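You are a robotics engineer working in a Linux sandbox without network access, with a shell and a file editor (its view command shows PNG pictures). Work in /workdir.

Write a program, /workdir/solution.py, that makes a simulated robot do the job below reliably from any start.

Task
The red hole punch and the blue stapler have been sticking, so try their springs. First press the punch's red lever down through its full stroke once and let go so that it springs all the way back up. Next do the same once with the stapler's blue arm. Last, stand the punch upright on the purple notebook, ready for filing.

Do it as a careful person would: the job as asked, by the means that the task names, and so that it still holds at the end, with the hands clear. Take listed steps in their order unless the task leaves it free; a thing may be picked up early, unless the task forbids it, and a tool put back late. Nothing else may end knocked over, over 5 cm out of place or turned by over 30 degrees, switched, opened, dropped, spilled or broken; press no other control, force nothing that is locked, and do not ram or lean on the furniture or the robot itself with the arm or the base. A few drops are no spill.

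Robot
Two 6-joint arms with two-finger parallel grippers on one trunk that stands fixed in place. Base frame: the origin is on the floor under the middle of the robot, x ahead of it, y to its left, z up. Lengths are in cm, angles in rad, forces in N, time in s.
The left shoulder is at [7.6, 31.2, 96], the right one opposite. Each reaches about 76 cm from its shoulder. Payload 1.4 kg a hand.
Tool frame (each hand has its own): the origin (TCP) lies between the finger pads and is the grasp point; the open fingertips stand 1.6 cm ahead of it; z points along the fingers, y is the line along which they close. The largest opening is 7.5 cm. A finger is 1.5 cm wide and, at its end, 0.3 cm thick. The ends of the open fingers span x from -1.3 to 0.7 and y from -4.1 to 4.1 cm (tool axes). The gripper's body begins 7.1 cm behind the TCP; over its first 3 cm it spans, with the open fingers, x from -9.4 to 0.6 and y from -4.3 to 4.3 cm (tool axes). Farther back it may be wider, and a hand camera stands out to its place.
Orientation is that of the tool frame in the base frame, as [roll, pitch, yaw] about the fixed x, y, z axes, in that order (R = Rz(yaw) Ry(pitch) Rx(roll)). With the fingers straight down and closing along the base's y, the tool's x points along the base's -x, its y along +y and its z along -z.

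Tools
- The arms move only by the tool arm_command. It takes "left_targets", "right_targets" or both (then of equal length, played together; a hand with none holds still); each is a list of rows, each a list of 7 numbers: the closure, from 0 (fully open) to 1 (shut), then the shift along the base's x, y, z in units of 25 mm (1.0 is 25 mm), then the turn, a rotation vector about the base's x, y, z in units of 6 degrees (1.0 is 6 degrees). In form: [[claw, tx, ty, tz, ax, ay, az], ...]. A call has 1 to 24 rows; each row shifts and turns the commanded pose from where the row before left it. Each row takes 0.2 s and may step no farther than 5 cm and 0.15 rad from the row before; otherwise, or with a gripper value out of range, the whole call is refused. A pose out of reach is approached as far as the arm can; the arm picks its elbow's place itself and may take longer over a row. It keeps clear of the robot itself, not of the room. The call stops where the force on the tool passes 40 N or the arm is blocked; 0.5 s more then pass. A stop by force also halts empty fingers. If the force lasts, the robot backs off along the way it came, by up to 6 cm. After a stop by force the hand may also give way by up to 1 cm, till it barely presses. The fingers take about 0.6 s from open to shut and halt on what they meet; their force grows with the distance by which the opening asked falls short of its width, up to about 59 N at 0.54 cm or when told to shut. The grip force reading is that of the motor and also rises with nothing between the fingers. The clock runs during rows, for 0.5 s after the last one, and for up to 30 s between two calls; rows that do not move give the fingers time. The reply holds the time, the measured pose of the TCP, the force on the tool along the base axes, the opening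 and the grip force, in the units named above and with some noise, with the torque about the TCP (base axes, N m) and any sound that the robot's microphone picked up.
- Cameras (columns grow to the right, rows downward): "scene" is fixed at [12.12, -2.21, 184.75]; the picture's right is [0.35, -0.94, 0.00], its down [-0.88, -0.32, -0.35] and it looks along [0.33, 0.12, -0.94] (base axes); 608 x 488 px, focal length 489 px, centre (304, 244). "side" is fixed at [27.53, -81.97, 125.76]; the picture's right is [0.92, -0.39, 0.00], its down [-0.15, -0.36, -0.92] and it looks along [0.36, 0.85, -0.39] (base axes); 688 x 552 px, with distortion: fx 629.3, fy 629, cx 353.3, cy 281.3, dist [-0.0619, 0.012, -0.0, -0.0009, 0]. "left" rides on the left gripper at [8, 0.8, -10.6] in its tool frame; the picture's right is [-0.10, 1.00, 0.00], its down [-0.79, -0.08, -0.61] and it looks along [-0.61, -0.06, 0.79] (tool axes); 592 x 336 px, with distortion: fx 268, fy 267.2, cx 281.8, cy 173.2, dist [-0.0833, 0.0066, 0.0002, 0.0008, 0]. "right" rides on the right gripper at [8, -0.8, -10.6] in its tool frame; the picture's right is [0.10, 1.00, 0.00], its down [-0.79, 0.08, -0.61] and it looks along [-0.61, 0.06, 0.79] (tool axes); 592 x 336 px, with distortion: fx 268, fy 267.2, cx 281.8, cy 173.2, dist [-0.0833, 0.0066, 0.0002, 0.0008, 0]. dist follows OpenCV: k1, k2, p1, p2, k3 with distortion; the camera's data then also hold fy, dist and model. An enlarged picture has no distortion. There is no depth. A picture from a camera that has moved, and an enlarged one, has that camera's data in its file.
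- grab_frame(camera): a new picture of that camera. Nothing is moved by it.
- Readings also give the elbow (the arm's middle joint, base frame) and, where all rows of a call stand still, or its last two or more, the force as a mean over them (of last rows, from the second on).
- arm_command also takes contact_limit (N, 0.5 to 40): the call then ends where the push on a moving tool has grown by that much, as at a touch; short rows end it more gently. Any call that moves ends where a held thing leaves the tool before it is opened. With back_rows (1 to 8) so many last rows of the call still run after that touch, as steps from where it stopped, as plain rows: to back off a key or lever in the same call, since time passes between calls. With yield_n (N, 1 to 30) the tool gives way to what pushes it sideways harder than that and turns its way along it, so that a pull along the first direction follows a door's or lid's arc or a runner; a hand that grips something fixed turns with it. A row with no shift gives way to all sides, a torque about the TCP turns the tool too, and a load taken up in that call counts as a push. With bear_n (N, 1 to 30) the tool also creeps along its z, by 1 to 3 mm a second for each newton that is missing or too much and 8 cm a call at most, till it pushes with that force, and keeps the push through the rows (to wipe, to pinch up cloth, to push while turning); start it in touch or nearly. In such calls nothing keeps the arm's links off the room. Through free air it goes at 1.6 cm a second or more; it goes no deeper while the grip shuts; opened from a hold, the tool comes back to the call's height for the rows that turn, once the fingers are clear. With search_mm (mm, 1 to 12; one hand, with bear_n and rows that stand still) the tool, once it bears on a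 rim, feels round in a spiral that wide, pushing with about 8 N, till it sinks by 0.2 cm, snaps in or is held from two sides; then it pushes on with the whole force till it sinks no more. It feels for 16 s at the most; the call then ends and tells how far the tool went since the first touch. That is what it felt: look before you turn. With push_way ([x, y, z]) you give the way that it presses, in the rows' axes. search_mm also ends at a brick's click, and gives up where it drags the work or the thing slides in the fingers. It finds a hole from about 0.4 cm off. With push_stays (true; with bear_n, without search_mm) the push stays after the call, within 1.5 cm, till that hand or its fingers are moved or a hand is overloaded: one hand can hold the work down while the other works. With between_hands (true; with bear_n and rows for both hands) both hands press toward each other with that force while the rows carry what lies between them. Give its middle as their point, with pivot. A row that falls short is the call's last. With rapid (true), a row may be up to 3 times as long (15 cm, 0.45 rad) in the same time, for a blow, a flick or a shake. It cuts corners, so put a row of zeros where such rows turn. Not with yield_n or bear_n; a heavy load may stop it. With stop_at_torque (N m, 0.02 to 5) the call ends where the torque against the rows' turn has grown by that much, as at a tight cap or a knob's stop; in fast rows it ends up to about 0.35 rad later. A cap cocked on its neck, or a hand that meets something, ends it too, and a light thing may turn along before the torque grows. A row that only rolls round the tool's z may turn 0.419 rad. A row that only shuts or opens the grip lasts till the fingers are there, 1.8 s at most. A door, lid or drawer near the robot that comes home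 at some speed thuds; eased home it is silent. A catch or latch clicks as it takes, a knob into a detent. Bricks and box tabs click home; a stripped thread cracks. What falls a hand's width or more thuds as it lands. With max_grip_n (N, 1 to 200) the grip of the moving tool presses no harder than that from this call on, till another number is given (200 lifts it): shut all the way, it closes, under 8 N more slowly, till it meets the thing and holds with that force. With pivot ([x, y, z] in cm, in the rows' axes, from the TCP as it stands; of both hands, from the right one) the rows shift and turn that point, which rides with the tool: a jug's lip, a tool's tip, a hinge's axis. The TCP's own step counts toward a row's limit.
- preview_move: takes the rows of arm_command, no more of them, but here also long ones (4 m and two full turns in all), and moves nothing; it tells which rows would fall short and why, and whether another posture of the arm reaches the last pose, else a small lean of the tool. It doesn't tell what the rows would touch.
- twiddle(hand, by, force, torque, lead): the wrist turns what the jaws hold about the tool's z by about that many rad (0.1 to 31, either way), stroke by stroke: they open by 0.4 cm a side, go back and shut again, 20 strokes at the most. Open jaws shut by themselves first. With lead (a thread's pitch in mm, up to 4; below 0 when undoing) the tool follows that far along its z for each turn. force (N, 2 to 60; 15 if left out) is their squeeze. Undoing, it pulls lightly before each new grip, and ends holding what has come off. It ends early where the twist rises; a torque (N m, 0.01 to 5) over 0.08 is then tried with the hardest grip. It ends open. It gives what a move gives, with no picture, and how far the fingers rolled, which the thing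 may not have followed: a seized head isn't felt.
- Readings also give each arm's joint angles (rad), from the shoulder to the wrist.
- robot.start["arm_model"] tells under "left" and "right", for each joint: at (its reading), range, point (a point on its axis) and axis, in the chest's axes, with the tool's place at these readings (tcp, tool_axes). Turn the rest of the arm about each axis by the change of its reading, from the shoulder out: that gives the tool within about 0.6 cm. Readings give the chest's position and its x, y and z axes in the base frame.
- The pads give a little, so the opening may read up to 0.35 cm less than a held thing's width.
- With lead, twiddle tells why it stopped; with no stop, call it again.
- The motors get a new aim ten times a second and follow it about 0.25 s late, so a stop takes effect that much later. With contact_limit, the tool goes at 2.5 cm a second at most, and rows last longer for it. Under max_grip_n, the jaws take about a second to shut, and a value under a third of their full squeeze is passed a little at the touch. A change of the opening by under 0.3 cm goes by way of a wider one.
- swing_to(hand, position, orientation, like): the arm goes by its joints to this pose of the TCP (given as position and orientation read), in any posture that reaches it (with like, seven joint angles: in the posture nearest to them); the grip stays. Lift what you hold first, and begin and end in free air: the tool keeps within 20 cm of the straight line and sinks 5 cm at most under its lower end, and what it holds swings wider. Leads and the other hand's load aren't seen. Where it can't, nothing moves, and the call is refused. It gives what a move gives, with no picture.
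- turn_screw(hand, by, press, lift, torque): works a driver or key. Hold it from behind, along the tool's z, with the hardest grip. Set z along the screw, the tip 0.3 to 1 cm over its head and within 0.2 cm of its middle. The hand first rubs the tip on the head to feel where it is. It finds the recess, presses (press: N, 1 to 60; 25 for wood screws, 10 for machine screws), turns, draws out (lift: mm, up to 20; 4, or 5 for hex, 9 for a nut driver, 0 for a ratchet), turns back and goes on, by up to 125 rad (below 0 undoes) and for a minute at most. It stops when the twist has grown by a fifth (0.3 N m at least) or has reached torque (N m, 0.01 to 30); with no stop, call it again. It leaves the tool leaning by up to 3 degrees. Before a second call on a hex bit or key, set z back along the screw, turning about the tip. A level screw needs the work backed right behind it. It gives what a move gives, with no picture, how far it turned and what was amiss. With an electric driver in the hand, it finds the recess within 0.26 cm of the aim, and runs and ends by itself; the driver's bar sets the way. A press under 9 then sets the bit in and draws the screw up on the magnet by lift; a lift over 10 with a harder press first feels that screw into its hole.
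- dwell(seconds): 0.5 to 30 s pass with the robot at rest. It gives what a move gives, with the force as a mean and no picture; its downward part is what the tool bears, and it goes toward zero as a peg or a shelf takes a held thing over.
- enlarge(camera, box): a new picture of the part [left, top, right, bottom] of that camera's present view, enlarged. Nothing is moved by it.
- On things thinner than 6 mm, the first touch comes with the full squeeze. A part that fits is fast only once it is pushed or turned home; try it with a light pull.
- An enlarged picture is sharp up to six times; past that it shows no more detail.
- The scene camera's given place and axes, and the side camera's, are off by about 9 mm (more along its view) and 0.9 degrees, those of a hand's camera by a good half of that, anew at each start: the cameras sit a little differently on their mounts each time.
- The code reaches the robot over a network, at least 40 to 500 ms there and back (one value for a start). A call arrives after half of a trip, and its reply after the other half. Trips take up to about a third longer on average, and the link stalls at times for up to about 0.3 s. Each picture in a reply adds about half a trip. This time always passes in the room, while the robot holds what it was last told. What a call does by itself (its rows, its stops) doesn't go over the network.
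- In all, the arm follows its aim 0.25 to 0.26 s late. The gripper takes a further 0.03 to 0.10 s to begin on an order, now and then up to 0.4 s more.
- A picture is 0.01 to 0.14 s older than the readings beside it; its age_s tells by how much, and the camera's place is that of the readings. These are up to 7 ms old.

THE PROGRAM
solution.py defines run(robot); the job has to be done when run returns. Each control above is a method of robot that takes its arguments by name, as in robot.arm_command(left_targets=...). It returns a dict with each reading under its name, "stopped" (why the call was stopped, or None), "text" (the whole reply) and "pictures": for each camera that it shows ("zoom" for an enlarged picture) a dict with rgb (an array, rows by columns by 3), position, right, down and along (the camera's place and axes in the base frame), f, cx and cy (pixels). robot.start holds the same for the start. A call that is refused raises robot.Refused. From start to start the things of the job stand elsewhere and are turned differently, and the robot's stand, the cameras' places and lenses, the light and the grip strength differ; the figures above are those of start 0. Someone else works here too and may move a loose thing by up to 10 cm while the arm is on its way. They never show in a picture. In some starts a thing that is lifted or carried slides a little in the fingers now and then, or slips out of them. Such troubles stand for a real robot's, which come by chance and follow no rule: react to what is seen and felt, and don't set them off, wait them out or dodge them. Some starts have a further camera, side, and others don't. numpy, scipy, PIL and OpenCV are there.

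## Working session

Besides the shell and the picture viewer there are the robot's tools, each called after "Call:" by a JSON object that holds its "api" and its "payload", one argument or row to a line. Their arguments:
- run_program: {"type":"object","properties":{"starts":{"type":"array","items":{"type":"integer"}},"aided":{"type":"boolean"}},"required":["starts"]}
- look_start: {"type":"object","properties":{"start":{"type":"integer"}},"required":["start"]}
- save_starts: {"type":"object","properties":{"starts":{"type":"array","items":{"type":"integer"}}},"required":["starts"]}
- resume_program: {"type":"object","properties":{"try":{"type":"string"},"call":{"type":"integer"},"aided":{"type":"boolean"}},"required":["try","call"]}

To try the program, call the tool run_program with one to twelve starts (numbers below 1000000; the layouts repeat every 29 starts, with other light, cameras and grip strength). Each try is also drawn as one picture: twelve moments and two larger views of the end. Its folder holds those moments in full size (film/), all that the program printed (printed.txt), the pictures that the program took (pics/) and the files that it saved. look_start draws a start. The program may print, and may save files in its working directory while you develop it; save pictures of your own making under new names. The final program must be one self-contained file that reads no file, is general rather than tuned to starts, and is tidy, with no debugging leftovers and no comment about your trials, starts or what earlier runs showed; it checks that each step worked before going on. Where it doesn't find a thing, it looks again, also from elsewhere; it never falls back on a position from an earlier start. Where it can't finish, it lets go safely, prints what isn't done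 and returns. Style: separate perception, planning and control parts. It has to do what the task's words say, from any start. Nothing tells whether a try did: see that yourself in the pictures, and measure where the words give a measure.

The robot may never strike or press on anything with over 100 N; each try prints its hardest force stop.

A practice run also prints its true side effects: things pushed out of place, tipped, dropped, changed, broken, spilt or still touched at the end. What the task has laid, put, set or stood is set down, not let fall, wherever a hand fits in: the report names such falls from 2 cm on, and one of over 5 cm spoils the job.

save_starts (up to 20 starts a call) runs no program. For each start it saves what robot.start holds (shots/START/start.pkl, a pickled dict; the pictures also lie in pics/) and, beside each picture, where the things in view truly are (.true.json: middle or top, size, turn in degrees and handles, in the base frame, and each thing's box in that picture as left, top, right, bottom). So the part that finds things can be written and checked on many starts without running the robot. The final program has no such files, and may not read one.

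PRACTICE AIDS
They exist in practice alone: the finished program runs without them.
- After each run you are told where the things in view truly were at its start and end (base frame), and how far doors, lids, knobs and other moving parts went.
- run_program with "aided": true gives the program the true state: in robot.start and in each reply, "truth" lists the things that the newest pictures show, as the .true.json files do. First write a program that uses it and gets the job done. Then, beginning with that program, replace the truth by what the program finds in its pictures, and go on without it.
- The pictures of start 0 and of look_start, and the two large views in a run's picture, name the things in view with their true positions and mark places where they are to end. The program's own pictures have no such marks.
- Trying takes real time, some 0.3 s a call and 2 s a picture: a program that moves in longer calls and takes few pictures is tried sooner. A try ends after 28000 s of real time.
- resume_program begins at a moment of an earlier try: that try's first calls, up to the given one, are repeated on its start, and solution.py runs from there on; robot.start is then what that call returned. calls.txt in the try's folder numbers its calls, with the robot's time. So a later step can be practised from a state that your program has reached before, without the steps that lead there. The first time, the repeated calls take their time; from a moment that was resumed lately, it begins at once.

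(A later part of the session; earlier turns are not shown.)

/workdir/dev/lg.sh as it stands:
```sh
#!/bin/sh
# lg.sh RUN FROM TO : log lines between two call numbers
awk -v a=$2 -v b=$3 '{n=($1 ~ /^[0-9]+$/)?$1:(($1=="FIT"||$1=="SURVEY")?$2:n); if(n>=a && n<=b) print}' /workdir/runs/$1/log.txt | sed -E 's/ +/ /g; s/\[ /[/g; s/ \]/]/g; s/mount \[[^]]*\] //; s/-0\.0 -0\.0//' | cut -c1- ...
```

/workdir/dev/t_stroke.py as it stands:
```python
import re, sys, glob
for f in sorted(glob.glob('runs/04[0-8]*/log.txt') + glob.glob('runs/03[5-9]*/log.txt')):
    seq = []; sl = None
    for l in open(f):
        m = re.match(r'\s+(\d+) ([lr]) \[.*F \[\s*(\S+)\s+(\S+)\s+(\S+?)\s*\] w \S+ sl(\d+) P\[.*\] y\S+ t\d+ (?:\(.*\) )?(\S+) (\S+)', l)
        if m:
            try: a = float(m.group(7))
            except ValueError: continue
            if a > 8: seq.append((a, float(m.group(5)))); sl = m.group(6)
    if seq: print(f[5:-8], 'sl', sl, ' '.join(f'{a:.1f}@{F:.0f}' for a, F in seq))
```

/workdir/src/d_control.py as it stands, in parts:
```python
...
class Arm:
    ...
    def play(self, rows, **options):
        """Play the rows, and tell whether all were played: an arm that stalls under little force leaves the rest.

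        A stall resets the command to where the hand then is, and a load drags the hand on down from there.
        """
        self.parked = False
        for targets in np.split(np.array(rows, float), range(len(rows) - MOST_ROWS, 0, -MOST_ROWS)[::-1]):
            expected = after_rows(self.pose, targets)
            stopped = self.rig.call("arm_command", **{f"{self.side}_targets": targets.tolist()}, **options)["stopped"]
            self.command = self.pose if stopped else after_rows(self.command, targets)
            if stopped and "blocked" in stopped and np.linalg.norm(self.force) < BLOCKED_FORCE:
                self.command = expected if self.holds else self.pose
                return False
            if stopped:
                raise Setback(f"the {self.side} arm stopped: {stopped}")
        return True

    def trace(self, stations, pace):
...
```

```bash
cd /workdir && sed -i "s#glob.glob('runs/04\[0-8\]\*/log.txt') + glob.glob('runs/03\[5-9\]\*/log.txt')#glob.glob('runs/' + sys.argv[1] + '*/log.txt')#" dev/t_stroke.py && python3 dev/t_stroke.py 054 && sh dev/lg.sh 054_start143 60 112 | grep -v "^FIT.*m 0\.[0-8]"
```

```text
054_start109 sl 48 11.0@12 13.5@12 16.0@15 16.0@17 16.0@21
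054_start111 sl 56 11.4@12 12.9@14 15.7@14 16.0@17 16.0@21
054_start115 sl 55 9.6@9 12.4@10 15.5@12 16.0@14 16.0@16 16.0@18
054_start143 sl 52 10.1@9 11.6@12 13.1@10 16.0@14 16.0@17 16.0@20
054_start22 sl 56 10.4@12 12.3@13 15.6@16 16.0@17 16.0@20
054_start24 sl 55 8.1@9 12.0@12 13.6@13 16.0@16 16.0@18 16.0@20
054_start51 sl 55 10.2@10 14.9@13 16.0@14 16.0@18 16.0@20
054_start53 sl 51 11.3@11 13.9@13 16.0@14 16.0@18 16.0@20
054_start55 sl 57 11.1@10 14.8@12 15.4@13 16.0@16 16.0@18
054_start80 sl 46 10.1@9 13.2@13 15.7@15 16.0@16 16.0@17
054_start82 sl 56 8.5@8 9.4@10 11.7@11 13.5@13 16.0@16 16.0@18 16.0@21
054_start84 sl 62 8.8@9 10.6@9 15.2@10 16.0@14 16.0@16
 60 l swing -> [52.1 13.85 106.19] F [-3.4 1.6 -1.7] w 7.5 sl41 P[62.6, 23.9, 81.9] y150 t0  
 61 l swing -> [22.27 52.29 102.94] F [3.1 3.2 3.4] w 7.5 sl75 P[62.6, 23.9, 81.9] y150 t0  
SURVEY 63 hole punch [62.96 24.3 79.99] y150 m0.99; stapler [64.43 10.47 80.] y-91 m0.98; notebook [63.71 -19.31 80.] y96 m0.99; off [1.14 0.5 0.] front [0. 51.2]
PLAN left d90/m55/n1.75 final [63.71 -19.31 81.3] yaw 180 h 16.2
CARRY left d90/m55/n1.75 [63.71 -19.31 81.3] yaw 180
 64 l swing -> [55.45 28.98 107.73] F [-2.2 -0.7 -0.9] w 7.5 sl41 P[62.6, 23.9, 81.9] y150 t0  
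 65 l swing -> [56.85 29.22 97.26] F [2.1 0.3 1.5] w 7.5 sl53 P[62.6, 23.9, 81.9] y150 t0  
FIT 66 hole punch [63.24 24.57 80.11] yaw 152.7 ang -0.0 skew [1.91 2.26 -0.47] m 0.99 c 7 d [0.28 0.27 0.12] ERR [0.64 0.67 0.11] 2.7
FIT 66 hole punch [64.67 24.84 79.49] yaw 50.9 ang 0.0 skew [-4.6 2.46 3.81] m 0.96 c 61 d [1.7 0.54 -0.5] ERR [2.07 0.94 -0.51] -99.1
 67 l [0. 0. 0.] -> [56.84 29.24 97.26] F [0.6 -0.3 0.3] w 7.5 sl53 P[62.6, 23.9, 81.9] y150 t0  
 68 l [1.92 -0.28 -5.23] -> [58.84 29.22 92.76] F [1.3 -0.2 3.4] w 7.5 sl50 P[62.6, 23.9, 81.9] y150 t0  
FIT 69 hole punch [63.33 24.37 80.25] yaw 152.8 ang -0.0 skew [2.35 2.16 -0.34] m 0.99 c 6 d [0.08 -0.2 0.14] ERR [0.73 0.47 0.25] 2.8
 70 l [1.6 -0.73 -2.74] -> [59.92 28.44 89.34] F [-6.8 -0.5 0.2] w 7.5 sl52 P[62.6, 23.9, 81.9] y150 t0  
 71 l [0.52 0.05 0.68] -> [60.68 28.49 90.22] F [-0.4 0.1 0.1] w 7.5 sl50 P[62.6, 23.9, 81.9] y150 t0  
FIT 72 hole punch [63.39 24. 80.33] yaw 152.6 ang -0.0 skew [2.19 2.17 -0.18] m 0.99 c 5 d [0.06 -0.37 0.08] ERR [0.79 0.1 0.33] 2.6
 73 l [2.09 -0.74 -3.15] -> [62.79 27.75 87.19] F [-4. 1. 2.2] w 7.5 sl50 P[62.6, 23.9, 81.9] y150 t0  
 74 l [0. 0. 0.] -> [64.4 27.15 89.28] F [-3.2 0.3 1.9] w 3.0 sl45 P[63.3, 23.4, 83.5] y150 t18 (far_down -2 side 18) 1.9 -0.0 
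 75 l [1.72 -1.34 10.26] -> [64.04 26.95 93.56] F [-3.8 -0.1 -0.2] w 0.99 sl51 P[63.2, 23.8, 85.3] y160 t44 (far_down 0 side 44)  ): the held thing left the tool; the com
 76 l [-2.39 1.41 9.68] -> [61.2 28.23 100.5] F [-7.3 -2. -1.6] w 0.9 sl2 P[64.9, 22.7, 94.1] y156 t6 (far_down -1 side 6)  
 77 l [6.19 -3.33 -4.17] -> [66.5 25.35 96.24] F [1.9 0.1 -3.6] w 0.9 sl51 P[65.4, 23.6, 87.3] y175 t53 (far_down 16 side 51)  
 78 l [0.89 -0.45 0.09] -> [67.56 24.93 96.74] F [7.3 0.4 -1.1] w 0.9 sl50 P[66.7, 23.1, 87.8] y177 t52 (far_down 16 side 50)  
 79 l [0. 0. -0.8] -> [67.48 24.92 95.23] F [8.2 0.6 -1.] w 0.9 sl51 P[66.4, 23.1, 86.3] y177 t53 (far_down 15 side 51)  
 80 l [0. 0. -0.8] -> [67.47 24.93 95.18] F [7.2 0.3 0.6] w 0.9 sl50 P[66.4, 23.1, 86.3] y177 t53 (far_down 15 side 51)  
 81 l [0. 0. -0.8] -> [67.88 25.06 95.05] F [9.8 1. 2.4] w 0.9 sl49 P[66.7, 23.2, 86.2] y175 t54 (far_down 14 side 53)  
 82 l [-0.86 0.47 -2.] -> [67.8 25.23 94.9] F [9.5 1. 3.2] w 0.9 sl48 P[66.6, 23.3, 86.2] y174 t54 (far_down 13 side 52)  
 83 l [-4.71 3.01 -7.68] -> [62.76 27.73 86.14] F [7. 0.3 0.3] w 7.46 sl52 P[64.4, 25.8, 81.9] y152 t0  
 84 l [0. 0. 0.] -> [62.75 27.74 86.15] F [6.4 0. -0.6] w 7.46 sl52 P[64.4, 25.8, 81.9] y152 t0  
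 85 l [0.01 -0.01 -0.31] -> [62.81 27.74 86.13] F [5.5 0.1 0.] w 7.46 sl52 P[64.4, 25.8, 81.9] y152 t0  
 86 l [-3.98 0.79 6.83] -> [58.73 28.57 92.31] F [5.6 0.4 -1.9] w 7.46 sl52 P[64.4, 25.8, 81.9] y152 t0  
>>> Trying again: the left arm stopped: stopped in row 10 (left hand): the held thing left the tool; the commanded pose is now the measured one
 87 l [0. 0. 4.19] -> [58.76 28.65 96.71] F [-1.1 -0.7 -2.6] w 7.46 sl52 P[64.4, 25.8, 81.9] y152 t0  
 88 l swing -> [57.56 28.46 107.49] F [3.7 0. 3.5] w 7.46 sl40 P[64.4, 25.8, 81.9] y152 t0  
 89 l swing -> [22.29 52.25 103.02] F [2.8 2.4 1.1] w 7.46 sl75 P[64.4, 25.8, 81.9] y152 t0  
SURVEY 91 hole punch [64.87 26.34 79.99] y152 m0.99; stapler [64.48 10.57 80.] y-91 m0.98; notebook [63.77 -19.22 80.] y96 m0.99; off [1.19 0.61 0.] front [0. 51.2]
PLAN left d105/m55/n1.75 aside [58.87 20.34 80.] yaw 180 h 9.9
CARRY left d105/m55/n1.75 [58.87 20.34 80.] yaw 180
 92 l swing -> [56.22 28.76 106.98] F [2. -0.7 1.2] w 7.46 sl34 P[64.4, 25.8, 81.9] y152 t0  
 93 l swing -> [57.53 28.77 96.48] F [-4.7 -1.1 -1.7] w 7.46 sl45 P[64.4, 25.8, 81.9] y152 t0  
FIT 94 hole punch [65.05 26.81 80.43] yaw 154.4 ang 0.0 skew [3.17 3.23 -0.61] m 0.99 c 72 d [0.19 0.48 0.44] ERR [0.65 1.01 0.43] 2.4
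FIT 94 hole punch [59.18 24.66 81.44] yaw -117.6 ang 0.0 skew [0.54 24.62 0.82] m 0.95 c 139 d [-5.69 -1.68 1.45] ERR [-5.22 -1.14 1.44] 90.4
FIT 94 hole punch [68.29 27.09 80.44] yaw 54.5 ang 0.0 skew [-7.91 -1.36 3.13] m 0.95 c 108 d [3.42 0.76 0.46] ERR [3.89 1.29 0.44] -97.5
 95 l [0. 0. 0.] -> [57.57 28.76 96.57] F [-3.6 -0.1 -1.2] w 7.46 sl45 P[64.4, 25.8, 81.9] y152 t0  
 96 l [2.28 0.73 -4.72] -> [60.15 29.5 92.68] F [2.6 -0.8 2.8] w 7.46 sl42 P[64.4, 25.8, 81.9] y152 t0  
 97 l [-0.3 -0.01 -0.83] -> [59.89 29.47 91.8] F [3.5 -0.1 2.7] w 7.46 sl42 P[64.4, 25.8, 81.9] y152 t0  
FIT 98 hole punch [65.16 26.56 80.62] yaw 154.9 ang 0.0 skew [3.25 2.96 -0.54] m 0.99 c 62 d [0.11 -0.25 0.19] ERR [0.76 0.76 0.62] 2.9
 99 l [1.89 0.15 -1.68] -> [61.23 29.59 89.34] F [-6.8 -0.6 1.1] w 7.46 sl44 P[64.4, 25.8, 81.9] y152 t0  
 100 l [0.55 0.03 0.78] -> [61.84 29.55 90.26] F [-8.1 0.2 0.2] w 7.46 sl43 P[64.4, 25.8, 81.9] y152 t0  
FIT 101 hole punch [65.17 26.38 80.65] yaw 154.8 ang 0.0 skew [3.12 2.99 -0.44] m 0.99 c 69 d [0.01 -0.18 0.03] ERR [0.77 0.58 0.65] 2.8
 102 l [2.56 0.47 -2.82] -> [64.41 30.02 87.41] F [-4. -1.2 0.8] w 7.46 sl43 P[64.4, 25.8, 81.9] y152 t0  
 103 l [0. 0. 0.] -> [66.42 29.53 89.94] F [-2.5 -0.2 1.6] w 2.73 sl38 P[65.4, 25.3, 83.8] y153 t21 (far_down -2 side 21) 2.3 -0.0 
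 104 l [1.77 -1.13 10.27] -> [65.17 29.34 95.04] F [-9. -0.9 -4.8] w 0.92 sl47 P[62.7, 27.2, 87.6] y-175 t54 (far_down 18 side 52)  
 105 l [0. 0. 0.] -> [65.14 29.43 95.05] F [-5.7 0.1 -4.7] w 0.92 sl47 P[62.6, 27.4, 87.6] y-175 t55 (far_down 20 side 52)  
 106 l [1.03 -0.54 2.17] -> [66.06 29.06 96.35] F [4.7 0.3 -1.8] w 0.92 sl45 P[63.8, 27.0, 88.7] y-176 t52 (far_down 19 side 49)  
 107 l [-4.08 -6.03 0.87] -> [62.03 22.83 97.89] F [-13. 3.6 -6.5] w 0.92 sl41 P[61.0, 20.6, 90.1] y-149 t50 (far_down 23 side 46)  
 108 l [0.25 0.25 -1.17] -> [62.21 22.78 96.77] F [-2.4 0.8 -3.5] w 0.92 sl43 P[61.2, 20.1, 89.0] y-150 t51 (far_down 21 side 48)  
 109 l [0. 0. -0.8] -> [62.31 22.84 96.4] F [1.5 -1.2 -1.4] w 0.92 sl42 P[61.3, 20.1, 88.7] y-150 t51 (far_down 21 side 47)  
 110 l [0. 0. -0.8] -> [62.19 22.83 95.54] F [1.5 -0.9 -1.3] w 0.92 sl42 P[61.2, 20.2, 87.8] y-150 t51 (far_down 21 side 47)  
 111 l [0. 0. -0.8] -> [62.23 22.83 94.79] F [2.3 -1.2 -1.] w 0.92 sl42 P[61.3, 20.1, 87.1] y-150 t51 (far_down 19 side 47)  
 112 l [0. 0. -0.8] -> [62.2 22.81 94.1] F [0.8 -0.6 -1.] w 0.92 sl42 P[61.2, 20.2, 86.4] y-150 t51 (far_down 21 side 47)  
```

View /workdir/runs/054_start143/film.png

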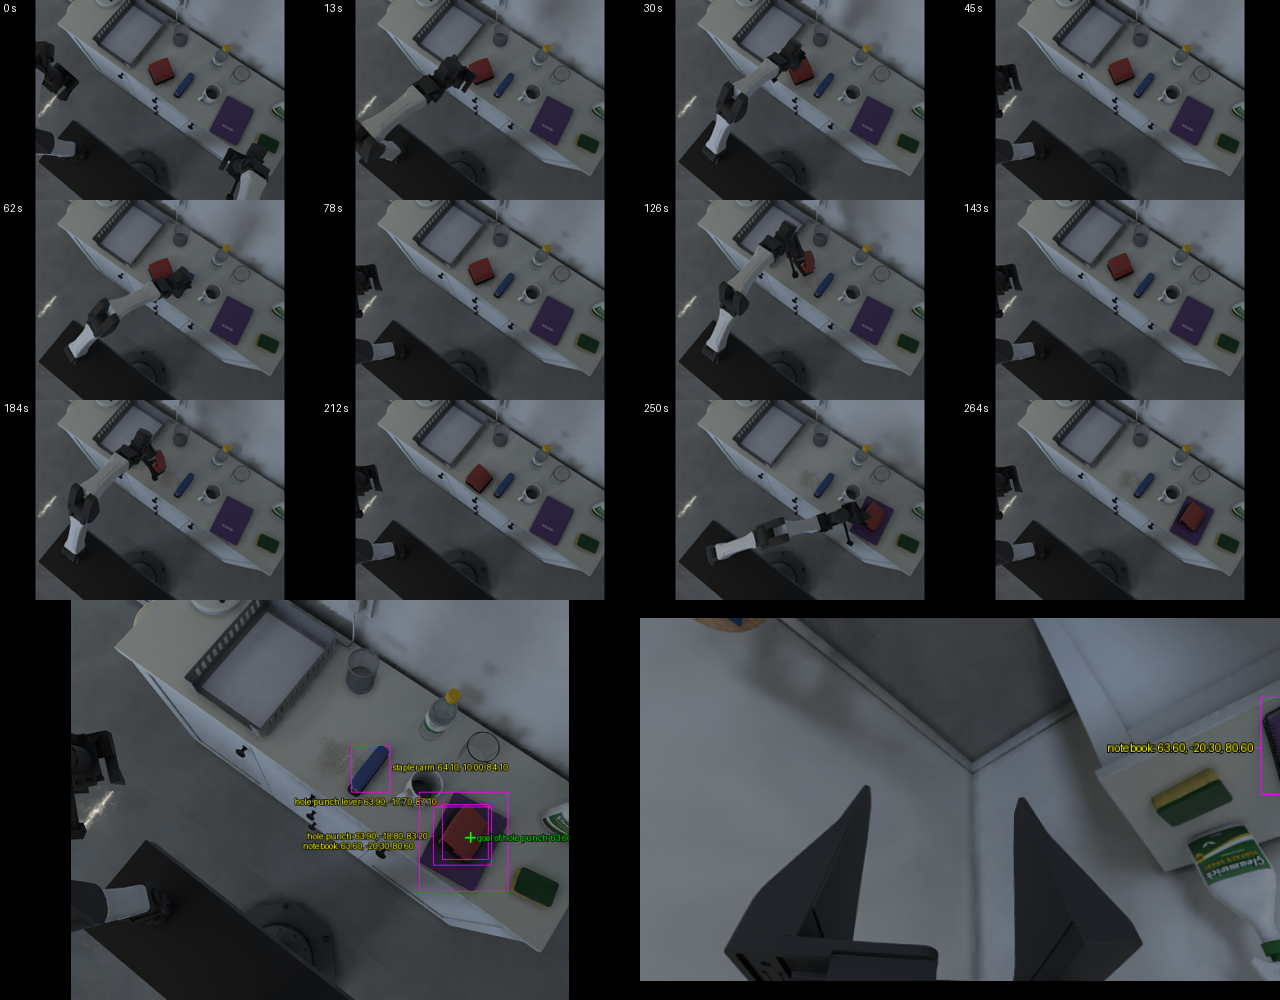

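```bash
cd /workdir && grep -c "left the tool" runs/*/printed.txt | grep -v ":0" | tr '\n' ' '; echo; grep -h -B1 "left the tool" runs/0[2-5]*/log.txt | grep -v ">>>" | sed -E 's/ +/ /g' | cut -c1-150 | tail -40
python3 - <<'E'
def sub(path, old, new):
    s = open(path).read(); assert s.count(old) == 1, (path, old, s.count(old)); open(path, 'w').write(s.replace(old, new))
C = '/workdir/src/d_control.py'
sub(C, '''        A stall resets the command to where the hand then is, and a load drags the hand on down from there.
''', '''        A stall resets the command to where the hand then is, and a load drags the hand on down from there.
        The robot also stops when the pads close up on a thing that turns between them, taking it for lost.
''')
sub(C, '''                return False
            if stopped:
''', '''                return False
            if stopped and "left the tool" in stopped and self.holds:
                return False
            if stopped:
''')
E
sh dev/build.sh dev/dbg.py
```

```text
runs/014_start2/printed.txt:1 runs/015_start1/printed.txt:2 runs/023_start10/printed.txt:1 runs/027_start99/printed.txt:1 runs/039_start253/printed.txt:1 runs/045_start292/printed.txt:1 runs/054_start143/printed.txt:1 
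 49 l [-1.26 -0.23 10.78] -> [ 63.75 14.96 104.4 ] F [-0.1 -0.6 -2.3] w 0.0 sl-3 P[64.8, 13.3, 81.9] y7 t0 -0.0 -0.0 
 50 l [-0.9 0.2 -1.95] -> [ 63.75 15. 104.33] F [-0.7 0.1 -0.3] w 0.0 sl-3 P[64.8, 13.3, 81.9] y7 t0 -0.0 -0.0 : the held thing left the tool; the com
--
 53 l [-6.52 0.5 3.34] -> [ 57.64 15.42 107.4 ] F [ 4.5 -1.9 -1.1] w 5.4 sl-3 P[64.8, 13.3, 81.9] y7 t0 -0.0 -0.0 
--
 72 l [0. 0. 0.] -> [49.61 27.46 94.1 ] F [-1. -0.3 -7. ] w 0.91 sl41 P[49.6, 25.3, 86.5] y-174 t38 (far_down 16 side 35) -0.0 -0.0 
 73 l [-0.94 1.14 9.02] -> [ 50.12 28.18 106.74] F [ 0.3 0.1 -0.1] w 0.0 sl-5 P[49.3, 18.3, 83.7] y-143 t153 (far_down 153 side 0) -0.0 -0.0 : the hel
--
 76 l [-5.8 2.81 3.25] -> [ 44.53 30.97 109.69] F [ 3.4 0.9 -0.2] w 5.4 sl-5 P[49.3, 18.3, 83.7] y-143 t153 (far_down 153 side 0) -0.0 -0.0 
--
 95 l [0. 0. 0.] -> [56.76 33.49 92.94] F [ 1.7 0.2 -5. ] w 0.9 sl43 P[55.0, 31.4, 86.6] y-159 t54 (far_down 27 side 49) -0.0 -0.0 
 96 l [-1.93 1.78 9.05] -> [ 56.4 35.39 105.64] F [ 0.4 -0.7 -0.1] w 0.0 sl-9 P[51.5, 22.4, 83.7] y162 t153 (far_down 153 side 0) -0.0 -0.0 : the held
--
 99 l [-6.32 -1.02 3.25] -> [ 50.37 34.49 108.68] F [ 3.3 -0.7 -2. ] w 7.49 sl-9 P[51.5, 22.4, 83.7] y162 t153 (far_down 153 side 0) -0.0 -0.0 
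--
 39 l [0. 0. 0.] -> [74.9 32.65 87.93] F [-2.6 0.1 1.2] w 2.16 sl22 P[72.7, 27.5, 83.0] y136 t12 (far_down 1 side 12) 0.1 -0.0 
 40 l [ 1.39 -1.54 10.46] -> [74.77 31.72 91.98] F [2.1 0.1 0.8] w 0.0 sl27 P[71.4, 27.3, 81.9] y145 t0 -0.0 -0.0 ): the held thing left the tool; the
--
 43 l [-5.31 -1.96 5.1 ] -> [69.75 29.95 96.06] F [ 6.8 0.9 -0.7] w 7.49 sl27 P[71.4, 27.3, 81.9] y145 t0 -0.0 -0.0 
--
 74 l [0. 0. 0.] -> [64.4 27.15 89.28] F [-3.2 0.3 1.9] w 3.0 sl45 P[63.3, 23.4, 83.5] y150 t18 (far_down -2 side 18) 1.9 -0.0 
 75 l [ 1.72 -1.34 10.26] -> [64.04 26.95 93.56] F [-3.8 -0.1 -0.2] w 0.99 sl51 P[63.2, 23.8, 85.3] y160 t44 (far_down 0 side 44) -0.0 -0.0 ): the hel
--
 86 l [-3.98 0.79 6.83] -> [58.73 28.57 92.31] F [ 5.6 0.4 -1.9] w 7.46 sl52 P[64.4, 25.8, 81.9] y152 t0 -0.0 -0.0 
```

Call:
{"api": "run_program", "payload": {
  "starts": [143,370,371,372,373,374,375,376,377,378,379,380],
  "aided": true
}}

```text
start 143: the program ran to its end; ended at 151 s after 103 calls; force stops 0; side effects: none; picture: runs/055_start143/film.png
truly, at the start (base frame, cm): hole punch lever middle [63.1, 24.8, 85.8], turned to -0.0 degrees (shut 0.0, open 16.0); stapler arm middle [64.1, 10.0, 84.1], turned to -0.0 degrees (shut 0.0, open 9.0); hole punch middle [62.6, 23.9, 81.9], turned 150.0 degrees; notebook middle [63.6, -20.3, 80.6], turned 96.0 degrees; sponge middle [63.7, -40.0, 81.6]; mug middle [65.7, -3.0, 84.7], turned 150.0 degrees; spray bottle middle [81.7, -38.0, 93.5], turned -90.0 degrees; spray bottle trigger middle [81.7, -34.3, 102.5], turned to -0.0 degrees (shut 0.0, open 20.0)
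truly, at the end (base frame, cm): hole punch lever middle [64.7, -17.5, 87.1], turned to -0.0 degrees (shut 0.0, open 16.0); stapler arm middle [64.1, 10.0, 84.1], turned to -0.0 degrees (shut 0.0, open 9.0); hole punch middle [64.9, -18.5, 83.2], turned -170.0 degrees; notebook middle [63.6, -20.3, 80.6], turned 97.0 degrees
truly, parts that move: hole punch lever turns from 0 (shut) to 16 (open) degrees: -0 at the start, -0 to 16 on the way, -0 at the end; stapler arm turns from 0 (shut) to 9 (open) degrees: -0 at the start, -0 to 9 on the way, -0 at the end; spray bottle trigger turns from 0 (shut) to 20 (open) degrees: -0 at the start, -0 to -0 on the way, -0 at the end; top sideboard drawer slides from 0 (shut) to 308 (open) mm: 0 at the start, 0 to 0 on the way, 0 at the end
Done.

start 370: the program ran to its end; ended at 157 s after 94 calls; force stops 0; side effects: none; picture: runs/055_start370/film.png
truly, at the start (base frame, cm): hole punch lever middle [65.2, 27.8, 85.8], turned to -0.0 degrees (shut 0.0, open 16.0); stapler arm middle [59.1, 10.0, 84.1], turned to -0.0 degrees (shut 0.0, open 9.0); hole punch middle [64.6, 28.6, 81.9], turned 35.0 degrees; notebook middle [61.0, -22.0, 80.6], turned 0.0 degrees; sponge middle [58.7, -40.0, 81.6]; mug middle [60.7, -3.0, 84.7], turned 150.0 degrees; spray bottle middle [76.7, -38.0, 93.5], turned -90.0 degrees; tumbler middle [78.7, -10.0, 84.6], turned 0.0 degrees
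truly, at the end (base frame, cm): hole punch lever middle [60.6, -22.9, 87.1], turned to -0.0 degrees (shut 0.0, open 16.0); stapler arm middle [59.1, 10.0, 84.1], turned to -0.0 degrees (shut 0.0, open 9.0); hole punch middle [61.4, -22.2, 83.2], turned -52.0 degrees; notebook middle [61.0, -22.0, 80.6], turned 0.0 degrees; sponge middle [58.7, -40.0, 81.6]
truly, parts that move: hole punch lever turns from 0 (shut) to 16 (open) degrees: -0 at the start, -0 to 16 on the way, -0 at the end; stapler arm turns from 0 (shut) to 9 (open) degrees: -0 at the start, -0 to 9 on the way, -0 at the end; top sideboard drawer slides from 0 (shut) to 308 (open) mm: 0 at the start, 0 to 0 on the way, 0 at the end; spray bottle trigger turns from 0 (shut) to 20 (open) degrees: -0 at the start, -0 to -0 on the way, -0 at the end
Done.

start 371: the program ran to its end; ended at 257 s after 178 calls; force stops 0; side effects: none; picture: runs/055_start371/film.png
truly, at the start (base frame, cm): hole punch lever middle [65.3, 29.2, 85.8], turned to -0.0 degrees (shut 0.0, open 16.0); stapler arm middle [64.1, 10.0, 84.1], turned to -0.0 degrees (shut 0.0, open 9.0); hole punch middle [65.4, 28.2, 81.9], turned -173.0 degrees; notebook middle [61.8, -22.0, 80.6], turned -82.0 degrees; sponge middle [63.7, -40.0, 81.6]; mug middle [65.7, -3.0, 84.7], turned 150.0 degrees; spray bottle middle [81.7, -38.0, 93.5], turned -90.0 degrees; stapler middle [64.0, 10.0, 81.6], turned 0.0 degrees; spray bottle trigger middle [81.7, -34.3, 102.5], turned to -0.0 degrees (shut 0.0, open 20.0)
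truly, at the end (base frame, cm): hole punch lever middle [61.3, -20.8, 87.1], turned to -0.0 degrees (shut 0.0, open 16.0); stapler arm middle [64.1, 10.0, 84.1], turned to -0.0 degrees (shut 0.0, open 9.0); hole punch middle [61.7, -21.8, 83.2], turned -159.0 degrees; notebook middle [61.8, -22.0, 80.6], turned -82.0 degrees
truly, parts that move: hole punch lever turns from 0 (shut) to 16 (open) degrees: -0 at the start, -0 to 16 on the way, -0 at the end; stapler arm turns from 0 (shut) to 9 (open) degrees: -0 at the start, -0 to 9 on the way, -0 at the end; spray bottle trigger turns from 0 (shut) to 20 (open) degrees: -0 at the start, -0 to -0 on the way, -0 at the end; top sideboard drawer slides from 0 (shut) to 308 (open) mm: 0 at the start, 0 to 0 on the way, 0 at the end
Trying again: the left hand met something on its way down
Trying again: the left hand met something on its way down
Trying again: the punch had to be brought nearer
Done.

start 372: the program ran to its end; ended at 159 s after 93 calls; force stops 0; side effects: none; picture: runs/055_start372/film.png
truly, at the start (base frame, cm): hole punch lever middle [61.0, 28.4, 85.8], turned to -0.0 degrees (shut 0.0, open 16.0); stapler arm middle [64.1, 10.0, 84.1], turned to -0.0 degrees (shut 0.0, open 9.0); hole punch middle [60.5, 29.3, 81.9], turned 30.0 degrees; notebook middle [62.3, -22.4, 80.6], turned 104.0 degrees; sponge middle [63.7, -40.0, 81.6]; mug middle [65.7, -3.0, 84.7], turned 150.0 degrees; spray bottle middle [81.7, -38.0, 93.5], turned -90.0 degrees
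truly, at the end (base frame, cm): hole punch lever middle [60.4, -22.5, 87.1], turned to -0.0 degrees (shut 0.0, open 16.0); stapler arm middle [64.1, 10.0, 84.1], turned to -0.0 degrees (shut 0.0, open 9.0); hole punch middle [61.4, -22.2, 83.2], turned -73.0 degrees; notebook middle [62.3, -22.4, 80.6], turned 104.0 degrees
truly, parts that move: hole punch lever turns from 0 (shut) to 16 (open) degrees: -0 at the start, -0 to 16 on the way, -0 at the end; stapler arm turns from 0 (shut) to 9 (open) degrees: -0 at the start, -0 to 9 on the way, -0 at the end; top sideboard drawer slides from 0 (shut) to 308 (open) mm: 0 at the start, 0 to 0 on the way, 0 at the end; spray bottle trigger turns from 0 (shut) to 20 (open) degrees: -0 at the start, -0 to -0 on the way, -0 at the end
Done.

start 373: the program ran to its end; ended at 163 s after 101 calls; force stops 0; side effects: none; picture: runs/055_start373/film.png
truly, at the start (base frame, cm): hole punch lever middle [53.7, 22.9, 85.8], turned to -0.0 degrees (shut 0.0, open 16.0); stapler arm middle [59.1, 10.0, 84.1], turned to -0.0 degrees (shut 0.0, open 9.0); hole punch middle [54.7, 22.7, 81.9], turned -103.0 degrees; notebook middle [62.6, -22.2, 80.6], turned 90.0 degrees; sponge middle [58.7, -40.0, 81.6]; mug middle [60.7, -3.0, 84.7], turned 150.0 degrees; spray bottle middle [76.7, -38.0, 93.5], turned -90.0 degrees; spray bottle trigger middle [76.7, -34.3, 102.5], turned to -0.0 degrees (shut 0.0, open 20.0); tumbler middle [78.7, -10.0, 84.6], turned 0.0 degrees
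truly, at the end (base frame, cm): hole punch lever middle [59.7, -22.1, 87.1], turned to -0.0 degrees (shut 0.0, open 16.0); stapler arm middle [59.1, 10.0, 84.1], turned to -0.0 degrees (shut 0.0, open 9.0); hole punch middle [60.7, -22.0, 83.2], turned -84.0 degrees; notebook middle [62.6, -22.2, 80.6], turned 90.0 degrees
truly, parts that move: hole punch lever turns from 0 (shut) to 16 (open) degrees: -0 at the start, -0 to 16 on the way, -0 at the end; stapler arm turns from 0 (shut) to 9 (open) degrees: -0 at the start, -0 to 9 on the way, -0 at the end; spray bottle trigger turns from 0 (shut) to 20 (open) degrees: -0 at the start, -0 to -0 on the way, -0 at the end; top sideboard drawer slides from 0 (shut) to 308 (open) mm: 0 at the start, 0 to 0 on the way, 0 at the end
Done.

start 374: the program ran to its end; ended at 162 s after 100 calls; force stops 0; side effects: none; picture: runs/055_start374/film.png
truly, at the start (base frame, cm): hole punch lever middle [61.3, 26.8, 85.8], turned to -0.0 degrees (shut 0.0, open 16.0); stapler arm middle [59.1, 10.0, 84.1], turned to -0.0 degrees (shut 0.0, open 9.0); hole punch middle [61.6, 25.8, 81.9], turned -161.0 degrees; notebook middle [61.0, -22.0, 80.6], turned 0.0 degrees; sponge middle [58.7, -40.0, 81.6]; mug middle [60.7, -3.0, 84.7], turned 150.0 degrees; spray bottle middle [76.7, -38.0, 93.5], turned -90.0 degrees; spray bottle trigger middle [76.7, -34.3, 102.5], turned to -0.0 degrees (shut 0.0, open 20.0); stapler middle [59.0, 10.0, 81.6], turned 0.0 degrees; tumbler middle [78.7, -10.0, 84.6], turned 0.0 degrees
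truly, at the end (base frame, cm): hole punch lever middle [60.6, -18.1, 87.1], turned to -0.0 degrees (shut 0.0, open 16.0); stapler arm middle [59.1, 10.0, 84.1], turned to -0.0 degrees (shut 0.0, open 9.0); hole punch middle [60.8, -19.1, 83.2], turned -171.0 degrees; notebook middle [61.0, -22.0, 80.6], turned 0.0 degrees; sponge middle [58.7, -40.0, 81.6]
truly, parts that move: hole punch lever turns from 0 (shut) to 16 (open) degrees: -0 at the start, -0 to 16 on the way, -0 at the end; stapler arm turns from 0 (shut) to 9 (open) degrees: -0 at the start, -0 to 9 on the way, -0 at the end; spray bottle trigger turns from 0 (shut) to 20 (open) degrees: -0 at the start, -0 to -0 on the way, -0 at the end; top sideboard drawer slides from 0 (shut) to 308 (open) mm: 0 at the start, 0 to 0 on the way, 0 at the end
Done.

start 375: the program ran to its end; ended at 174 s after 98 calls; force stops 0; side effects: none; picture: runs/055_start375/film.png
truly, at the start (base frame, cm): hole punch lever middle [63.1, 24.8, 85.8], turned to -0.0 degrees (shut 0.0, open 16.0); stapler arm middle [64.1, 10.0, 84.1], turned to -0.0 degrees (shut 0.0, open 9.0); hole punch middle [62.6, 23.9, 81.9], turned 150.0 degrees; notebook middle [63.6, -20.3, 80.6], turned 96.0 degrees; sponge middle [63.7, -40.0, 81.6]; mug middle [65.7, -3.0, 84.7], turned 150.0 degrees; spray bottle middle [81.7, -38.0, 93.5], turned -90.0 degrees; stapler middle [64.0, 10.0, 81.6], turned 0.0 degrees; spray bottle trigger middle [81.7, -34.3, 102.5], turned to -0.0 degrees (shut 0.0, open 20.0)
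truly, at the end (base frame, cm): hole punch lever middle [64.6, -17.9, 87.1], turned to -0.0 degrees (shut 0.0, open 16.0); stapler arm middle [64.1, 10.0, 84.1], turned to -0.0 degrees (shut 0.0, open 9.0); hole punch middle [64.7, -19.0, 83.2], turned -177.0 degrees; notebook middle [63.6, -20.4, 80.6], turned 97.0 degrees
truly, parts that move: hole punch lever turns from 0 (shut) to 16 (open) degrees: -0 at the start, -0 to 16 on the way, -0 at the end; stapler arm turns from 0 (shut) to 9 (open) degrees: -0 at the start, -0 to 9 on the way, -0 at the end; spray bottle trigger turns from 0 (shut) to 20 (open) degrees: -0 at the start, -0 to -0 on the way, -0 at the end; top sideboard drawer slides from 0 (shut) to 308 (open) mm: 0 at the start, 0 to 0 on the way, 0 at the end
Done.

start 376: the program ran to its end; ended at 146 s after 100 calls; force stops 0; side effects: none; picture: runs/055_start376/film.png
truly, at the start (base frame, cm): hole punch lever middle [60.9, 30.1, 85.8], turned to -0.0 degrees (shut 0.0, open 16.0); stapler arm middle [59.1, 15.0, 84.1], turned to -0.0 degrees (shut 0.0, open 9.0); hole punch middle [61.9, 30.0, 81.9], turned -94.0 degrees; notebook middle [61.0, -17.0, 80.6], turned 0.0 degrees; sponge middle [58.7, -35.0, 81.6]; spray bottle middle [76.7, -33.0, 93.5], turned -90.0 degrees; mug middle [60.7, 2.0, 84.7], turned 150.0 degrees; stapler middle [59.0, 15.0, 81.6], turned 0.0 degrees; spray bottle trigger middle [76.7, -29.3, 102.5], turned to -0.0 degrees (shut 0.0, open 20.0)
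truly, at the end (base frame, cm): hole punch lever middle [59.8, -17.0, 87.1], turned to -0.0 degrees (shut 0.0, open 16.0); stapler arm middle [59.1, 15.0, 84.1], turned to -0.0 degrees (shut 0.0, open 9.0); hole punch middle [60.8, -17.2, 83.2], turned -99.0 degrees; notebook middle [61.0, -17.0, 80.6], turned 0.0 degrees
truly, parts that move: hole punch lever turns from 0 (shut) to 16 (open) degrees: -0 at the start, -0 to 16 on the way, -0 at the end; stapler arm turns from 0 (shut) to 9 (open) degrees: -0 at the start, -0 to 9 on the way, -0 at the end; spray bottle trigger turns from 0 (shut) to 20 (open) degrees: -0 at the start, -0 to -0 on the way, -0 at the end; top sideboard drawer slides from 0 (shut) to 308 (open) mm: 0 at the start, 0 to 0 on the way, 0 at the end
Done.

start 377: the program ran to its end; ended at 138 s after 100 calls; force stops 0; side effects: none; picture: runs/055_start377/film.png
truly, at the start (base frame, cm): hole punch lever middle [55.7, 20.6, 85.8], turned to -0.0 degrees (shut 0.0, open 16.0); stapler arm middle [59.1, 5.0, 84.1], turned to -0.0 degrees (shut 0.0, open 9.0); hole punch middle [56.6, 20.1, 81.9], turned -120.0 degrees; notebook middle [63.3, -27.9, 80.6], turned 0.0 degrees; sponge middle [58.7, -45.0, 81.6]; mug middle [60.7, -8.0, 84.7], turned 150.0 degrees; spray bottle middle [76.7, -43.0, 93.5], turned -90.0 degrees; spray bottle trigger middle [76.7, -39.3, 102.5], turned to -0.0 degrees (shut 0.0, open 20.0); stapler middle [59.0, 5.0, 81.6], turned 0.0 degrees; tumbler middle [78.7, -15.0, 84.6], turned 0.0 degrees
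truly, at the end (base frame, cm): hole punch lever middle [62.8, -27.1, 87.1], turned to -0.0 degrees (shut 0.0, open 16.0); stapler arm middle [59.1, 5.0, 84.1], turned to -0.0 degrees (shut 0.0, open 9.0); hole punch middle [63.1, -28.1, 83.2], turned -161.0 degrees; notebook middle [63.3, -27.9, 80.6], turned 0.0 degrees; sponge middle [58.7, -45.0, 81.6]
truly, parts that move: hole punch lever turns from 0 (shut) to 16 (open) degrees: -0 at the start, -0 to 16 on the way, -0 at the end; stapler arm turns from 0 (shut) to 9 (open) degrees: -0 at the start, -0 to 9 on the way, -0 at the end; spray bottle trigger turns from 0 (shut) to 20 (open) degrees: -0 at the start, -0 to -0 on the way, -0 at the end; top sideboard drawer slides from 0 (shut) to 308 (open) mm: 0 at the start, 0 to 0 on the way, 0 at the end
Done.

start 378: the program ran to its end; ended at 166 s after 121 calls; force stops 0; side effects: none; picture: runs/055_start378/film.png
truly, at the start (base frame, cm): hole punch lever middle [62.8, 20.5, 85.8], turned to -0.0 degrees (shut 0.0, open 16.0); stapler arm middle [59.1, 10.0, 84.1], turned to -0.0 degrees (shut 0.0, open 9.0); hole punch middle [62.6, 21.5, 81.9], turned 10.0 degrees; notebook middle [60.7, -21.8, 80.6], turned 174.0 degrees; sponge middle [58.7, -40.0, 81.6]; mug middle [60.7, -3.0, 84.7], turned 150.0 degrees; spray bottle middle [76.7, -38.0, 93.5], turned -90.0 degrees; spray bottle trigger middle [76.7, -34.3, 102.5], turned to -0.0 degrees (shut 0.0, open 20.0); stapler middle [59.0, 10.0, 81.6], turned 0.0 degrees; tumbler middle [78.7, -10.0, 84.6], turned 0.0 degrees
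truly, at the end (base frame, cm): hole punch lever middle [59.3, -22.8, 87.1], turned to -0.0 degrees (shut 0.0, open 16.0); stapler arm middle [59.1, 10.0, 84.1], turned to -0.0 degrees (shut 0.0, open 9.0); hole punch middle [60.1, -22.1, 83.2], turned -49.0 degrees; notebook middle [60.7, -21.8, 80.6], turned 174.0 degrees; sponge middle [58.7, -40.0, 81.6]
truly, parts that move: hole punch lever turns from 0 (shut) to 16 (open) degrees: -0 at the start, -0 to 16 on the way, -0 at the end; stapler arm turns from 0 (shut) to 9 (open) degrees: -0 at the start, -0 to 9 on the way, -0 at the end; spray bottle trigger turns from 0 (shut) to 20 (open) degrees: -0 at the start, -0 to -0 on the way, -0 at the end; top sideboard drawer slides from 0 (shut) to 308 (open) mm: 0 at the start, 0 to 0 on the way, 0 at the end
Trying again: the hole punch does not stand as it did
Done.

start 379: the program ran to its end; ended at 223 s after 138 calls; force stops 0; side effects: none; picture: runs/055_start379/film.png
truly, at the start (base frame, cm): hole punch lever middle [67.4, 23.5, 85.8], turned to -0.0 degrees (shut 0.0, open 16.0); stapler arm middle [64.1, 10.0, 84.1], turned to -0.0 degrees (shut 0.0, open 9.0); hole punch middle [66.7, 22.7, 81.9], turned 137.0 degrees; notebook middle [65.5, -23.1, 80.6], turned 89.0 degrees; sponge middle [63.7, -40.0, 81.6]; mug middle [65.7, -3.0, 84.7], turned 150.0 degrees; spray bottle middle [81.7, -38.0, 93.5], turned -90.0 degrees; spray bottle trigger middle [81.7, -34.3, 102.5], turned to -0.0 degrees (shut 0.0, open 20.0)
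truly, at the end (base frame, cm): hole punch lever middle [66.1, -21.7, 87.1], turned to -0.0 degrees (shut 0.0, open 16.0); stapler arm middle [64.1, 10.0, 84.1], turned to -0.0 degrees (shut 0.0, open 9.0); hole punch middle [66.1, -22.8, 83.2], turned 176.0 degrees; notebook middle [65.5, -23.1, 80.6], turned 89.0 degrees
truly, parts that move: hole punch lever turns from 0 (shut) to 16 (open) degrees: -0 at the start, -0 to 16 on the way, -0 at the end; stapler arm turns from 0 (shut) to 9 (open) degrees: -0 at the start, -0 to 9 on the way, -0 at the end; spray bottle trigger turns from 0 (shut) to 20 (open) degrees: -0 at the start, -0 to -0 on the way, -0 at the end; top sideboard drawer slides from 0 (shut) to 308 (open) mm: 0 at the start, 0 to 0 on the way, 0 at the end
Done.

start 380: the program ran to its end; ended at 126 s after 92 calls; force stops 0; side effects: none; picture: runs/055_start380/film.png
truly, at the start (base frame, cm): hole punch lever middle [52.8, 27.8, 85.8], turned to -0.0 degrees (shut 0.0, open 16.0); stapler arm middle [59.1, 10.0, 84.1], turned to -0.0 degrees (shut 0.0, open 9.0); hole punch middle [53.4, 26.9, 81.9], turned -147.0 degrees; notebook middle [57.3, -21.0, 80.6], turned 101.0 degrees; sponge middle [58.7, -40.0, 81.6]; mug middle [60.7, -3.0, 84.7], turned 150.0 degrees; spray bottle middle [76.7, -38.0, 93.5], turned -90.0 degrees; spray bottle trigger middle [76.7, -34.3, 102.5], turned to -0.0 degrees (shut 0.0, open 20.0); tumbler middle [78.7, -10.0, 84.6], turned 0.0 degrees
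truly, at the end (base frame, cm): hole punch lever middle [56.2, -18.6, 87.1], turned to -0.0 degrees (shut 0.0, open 16.0); stapler arm middle [59.1, 10.0, 84.1], turned to -0.0 degrees (shut 0.0, open 9.0); hole punch middle [56.3, -19.7, 83.2], turned -169.0 degrees; notebook middle [57.3, -21.0, 80.6], turned 101.0 degrees; sponge middle [58.7, -40.0, 81.6]
truly, parts that move: hole punch lever turns from 0 (shut) to 16 (open) degrees: -0 at the start, -0 to 16 on the way, -0 at the end; stapler arm turns from 0 (shut) to 9 (open) degrees: -0 at the start, -0 to 9 on the way, -0 at the end; spray bottle trigger turns from 0 (shut) to 20 (open) degrees: -0 at the start, -0 to -0 on the way, -0 at the end; top sideboard drawer slides from 0 (shut) to 308 (open) mm: 0 at the start, 0 to 0 on the way, 0 at the end
Done.
```

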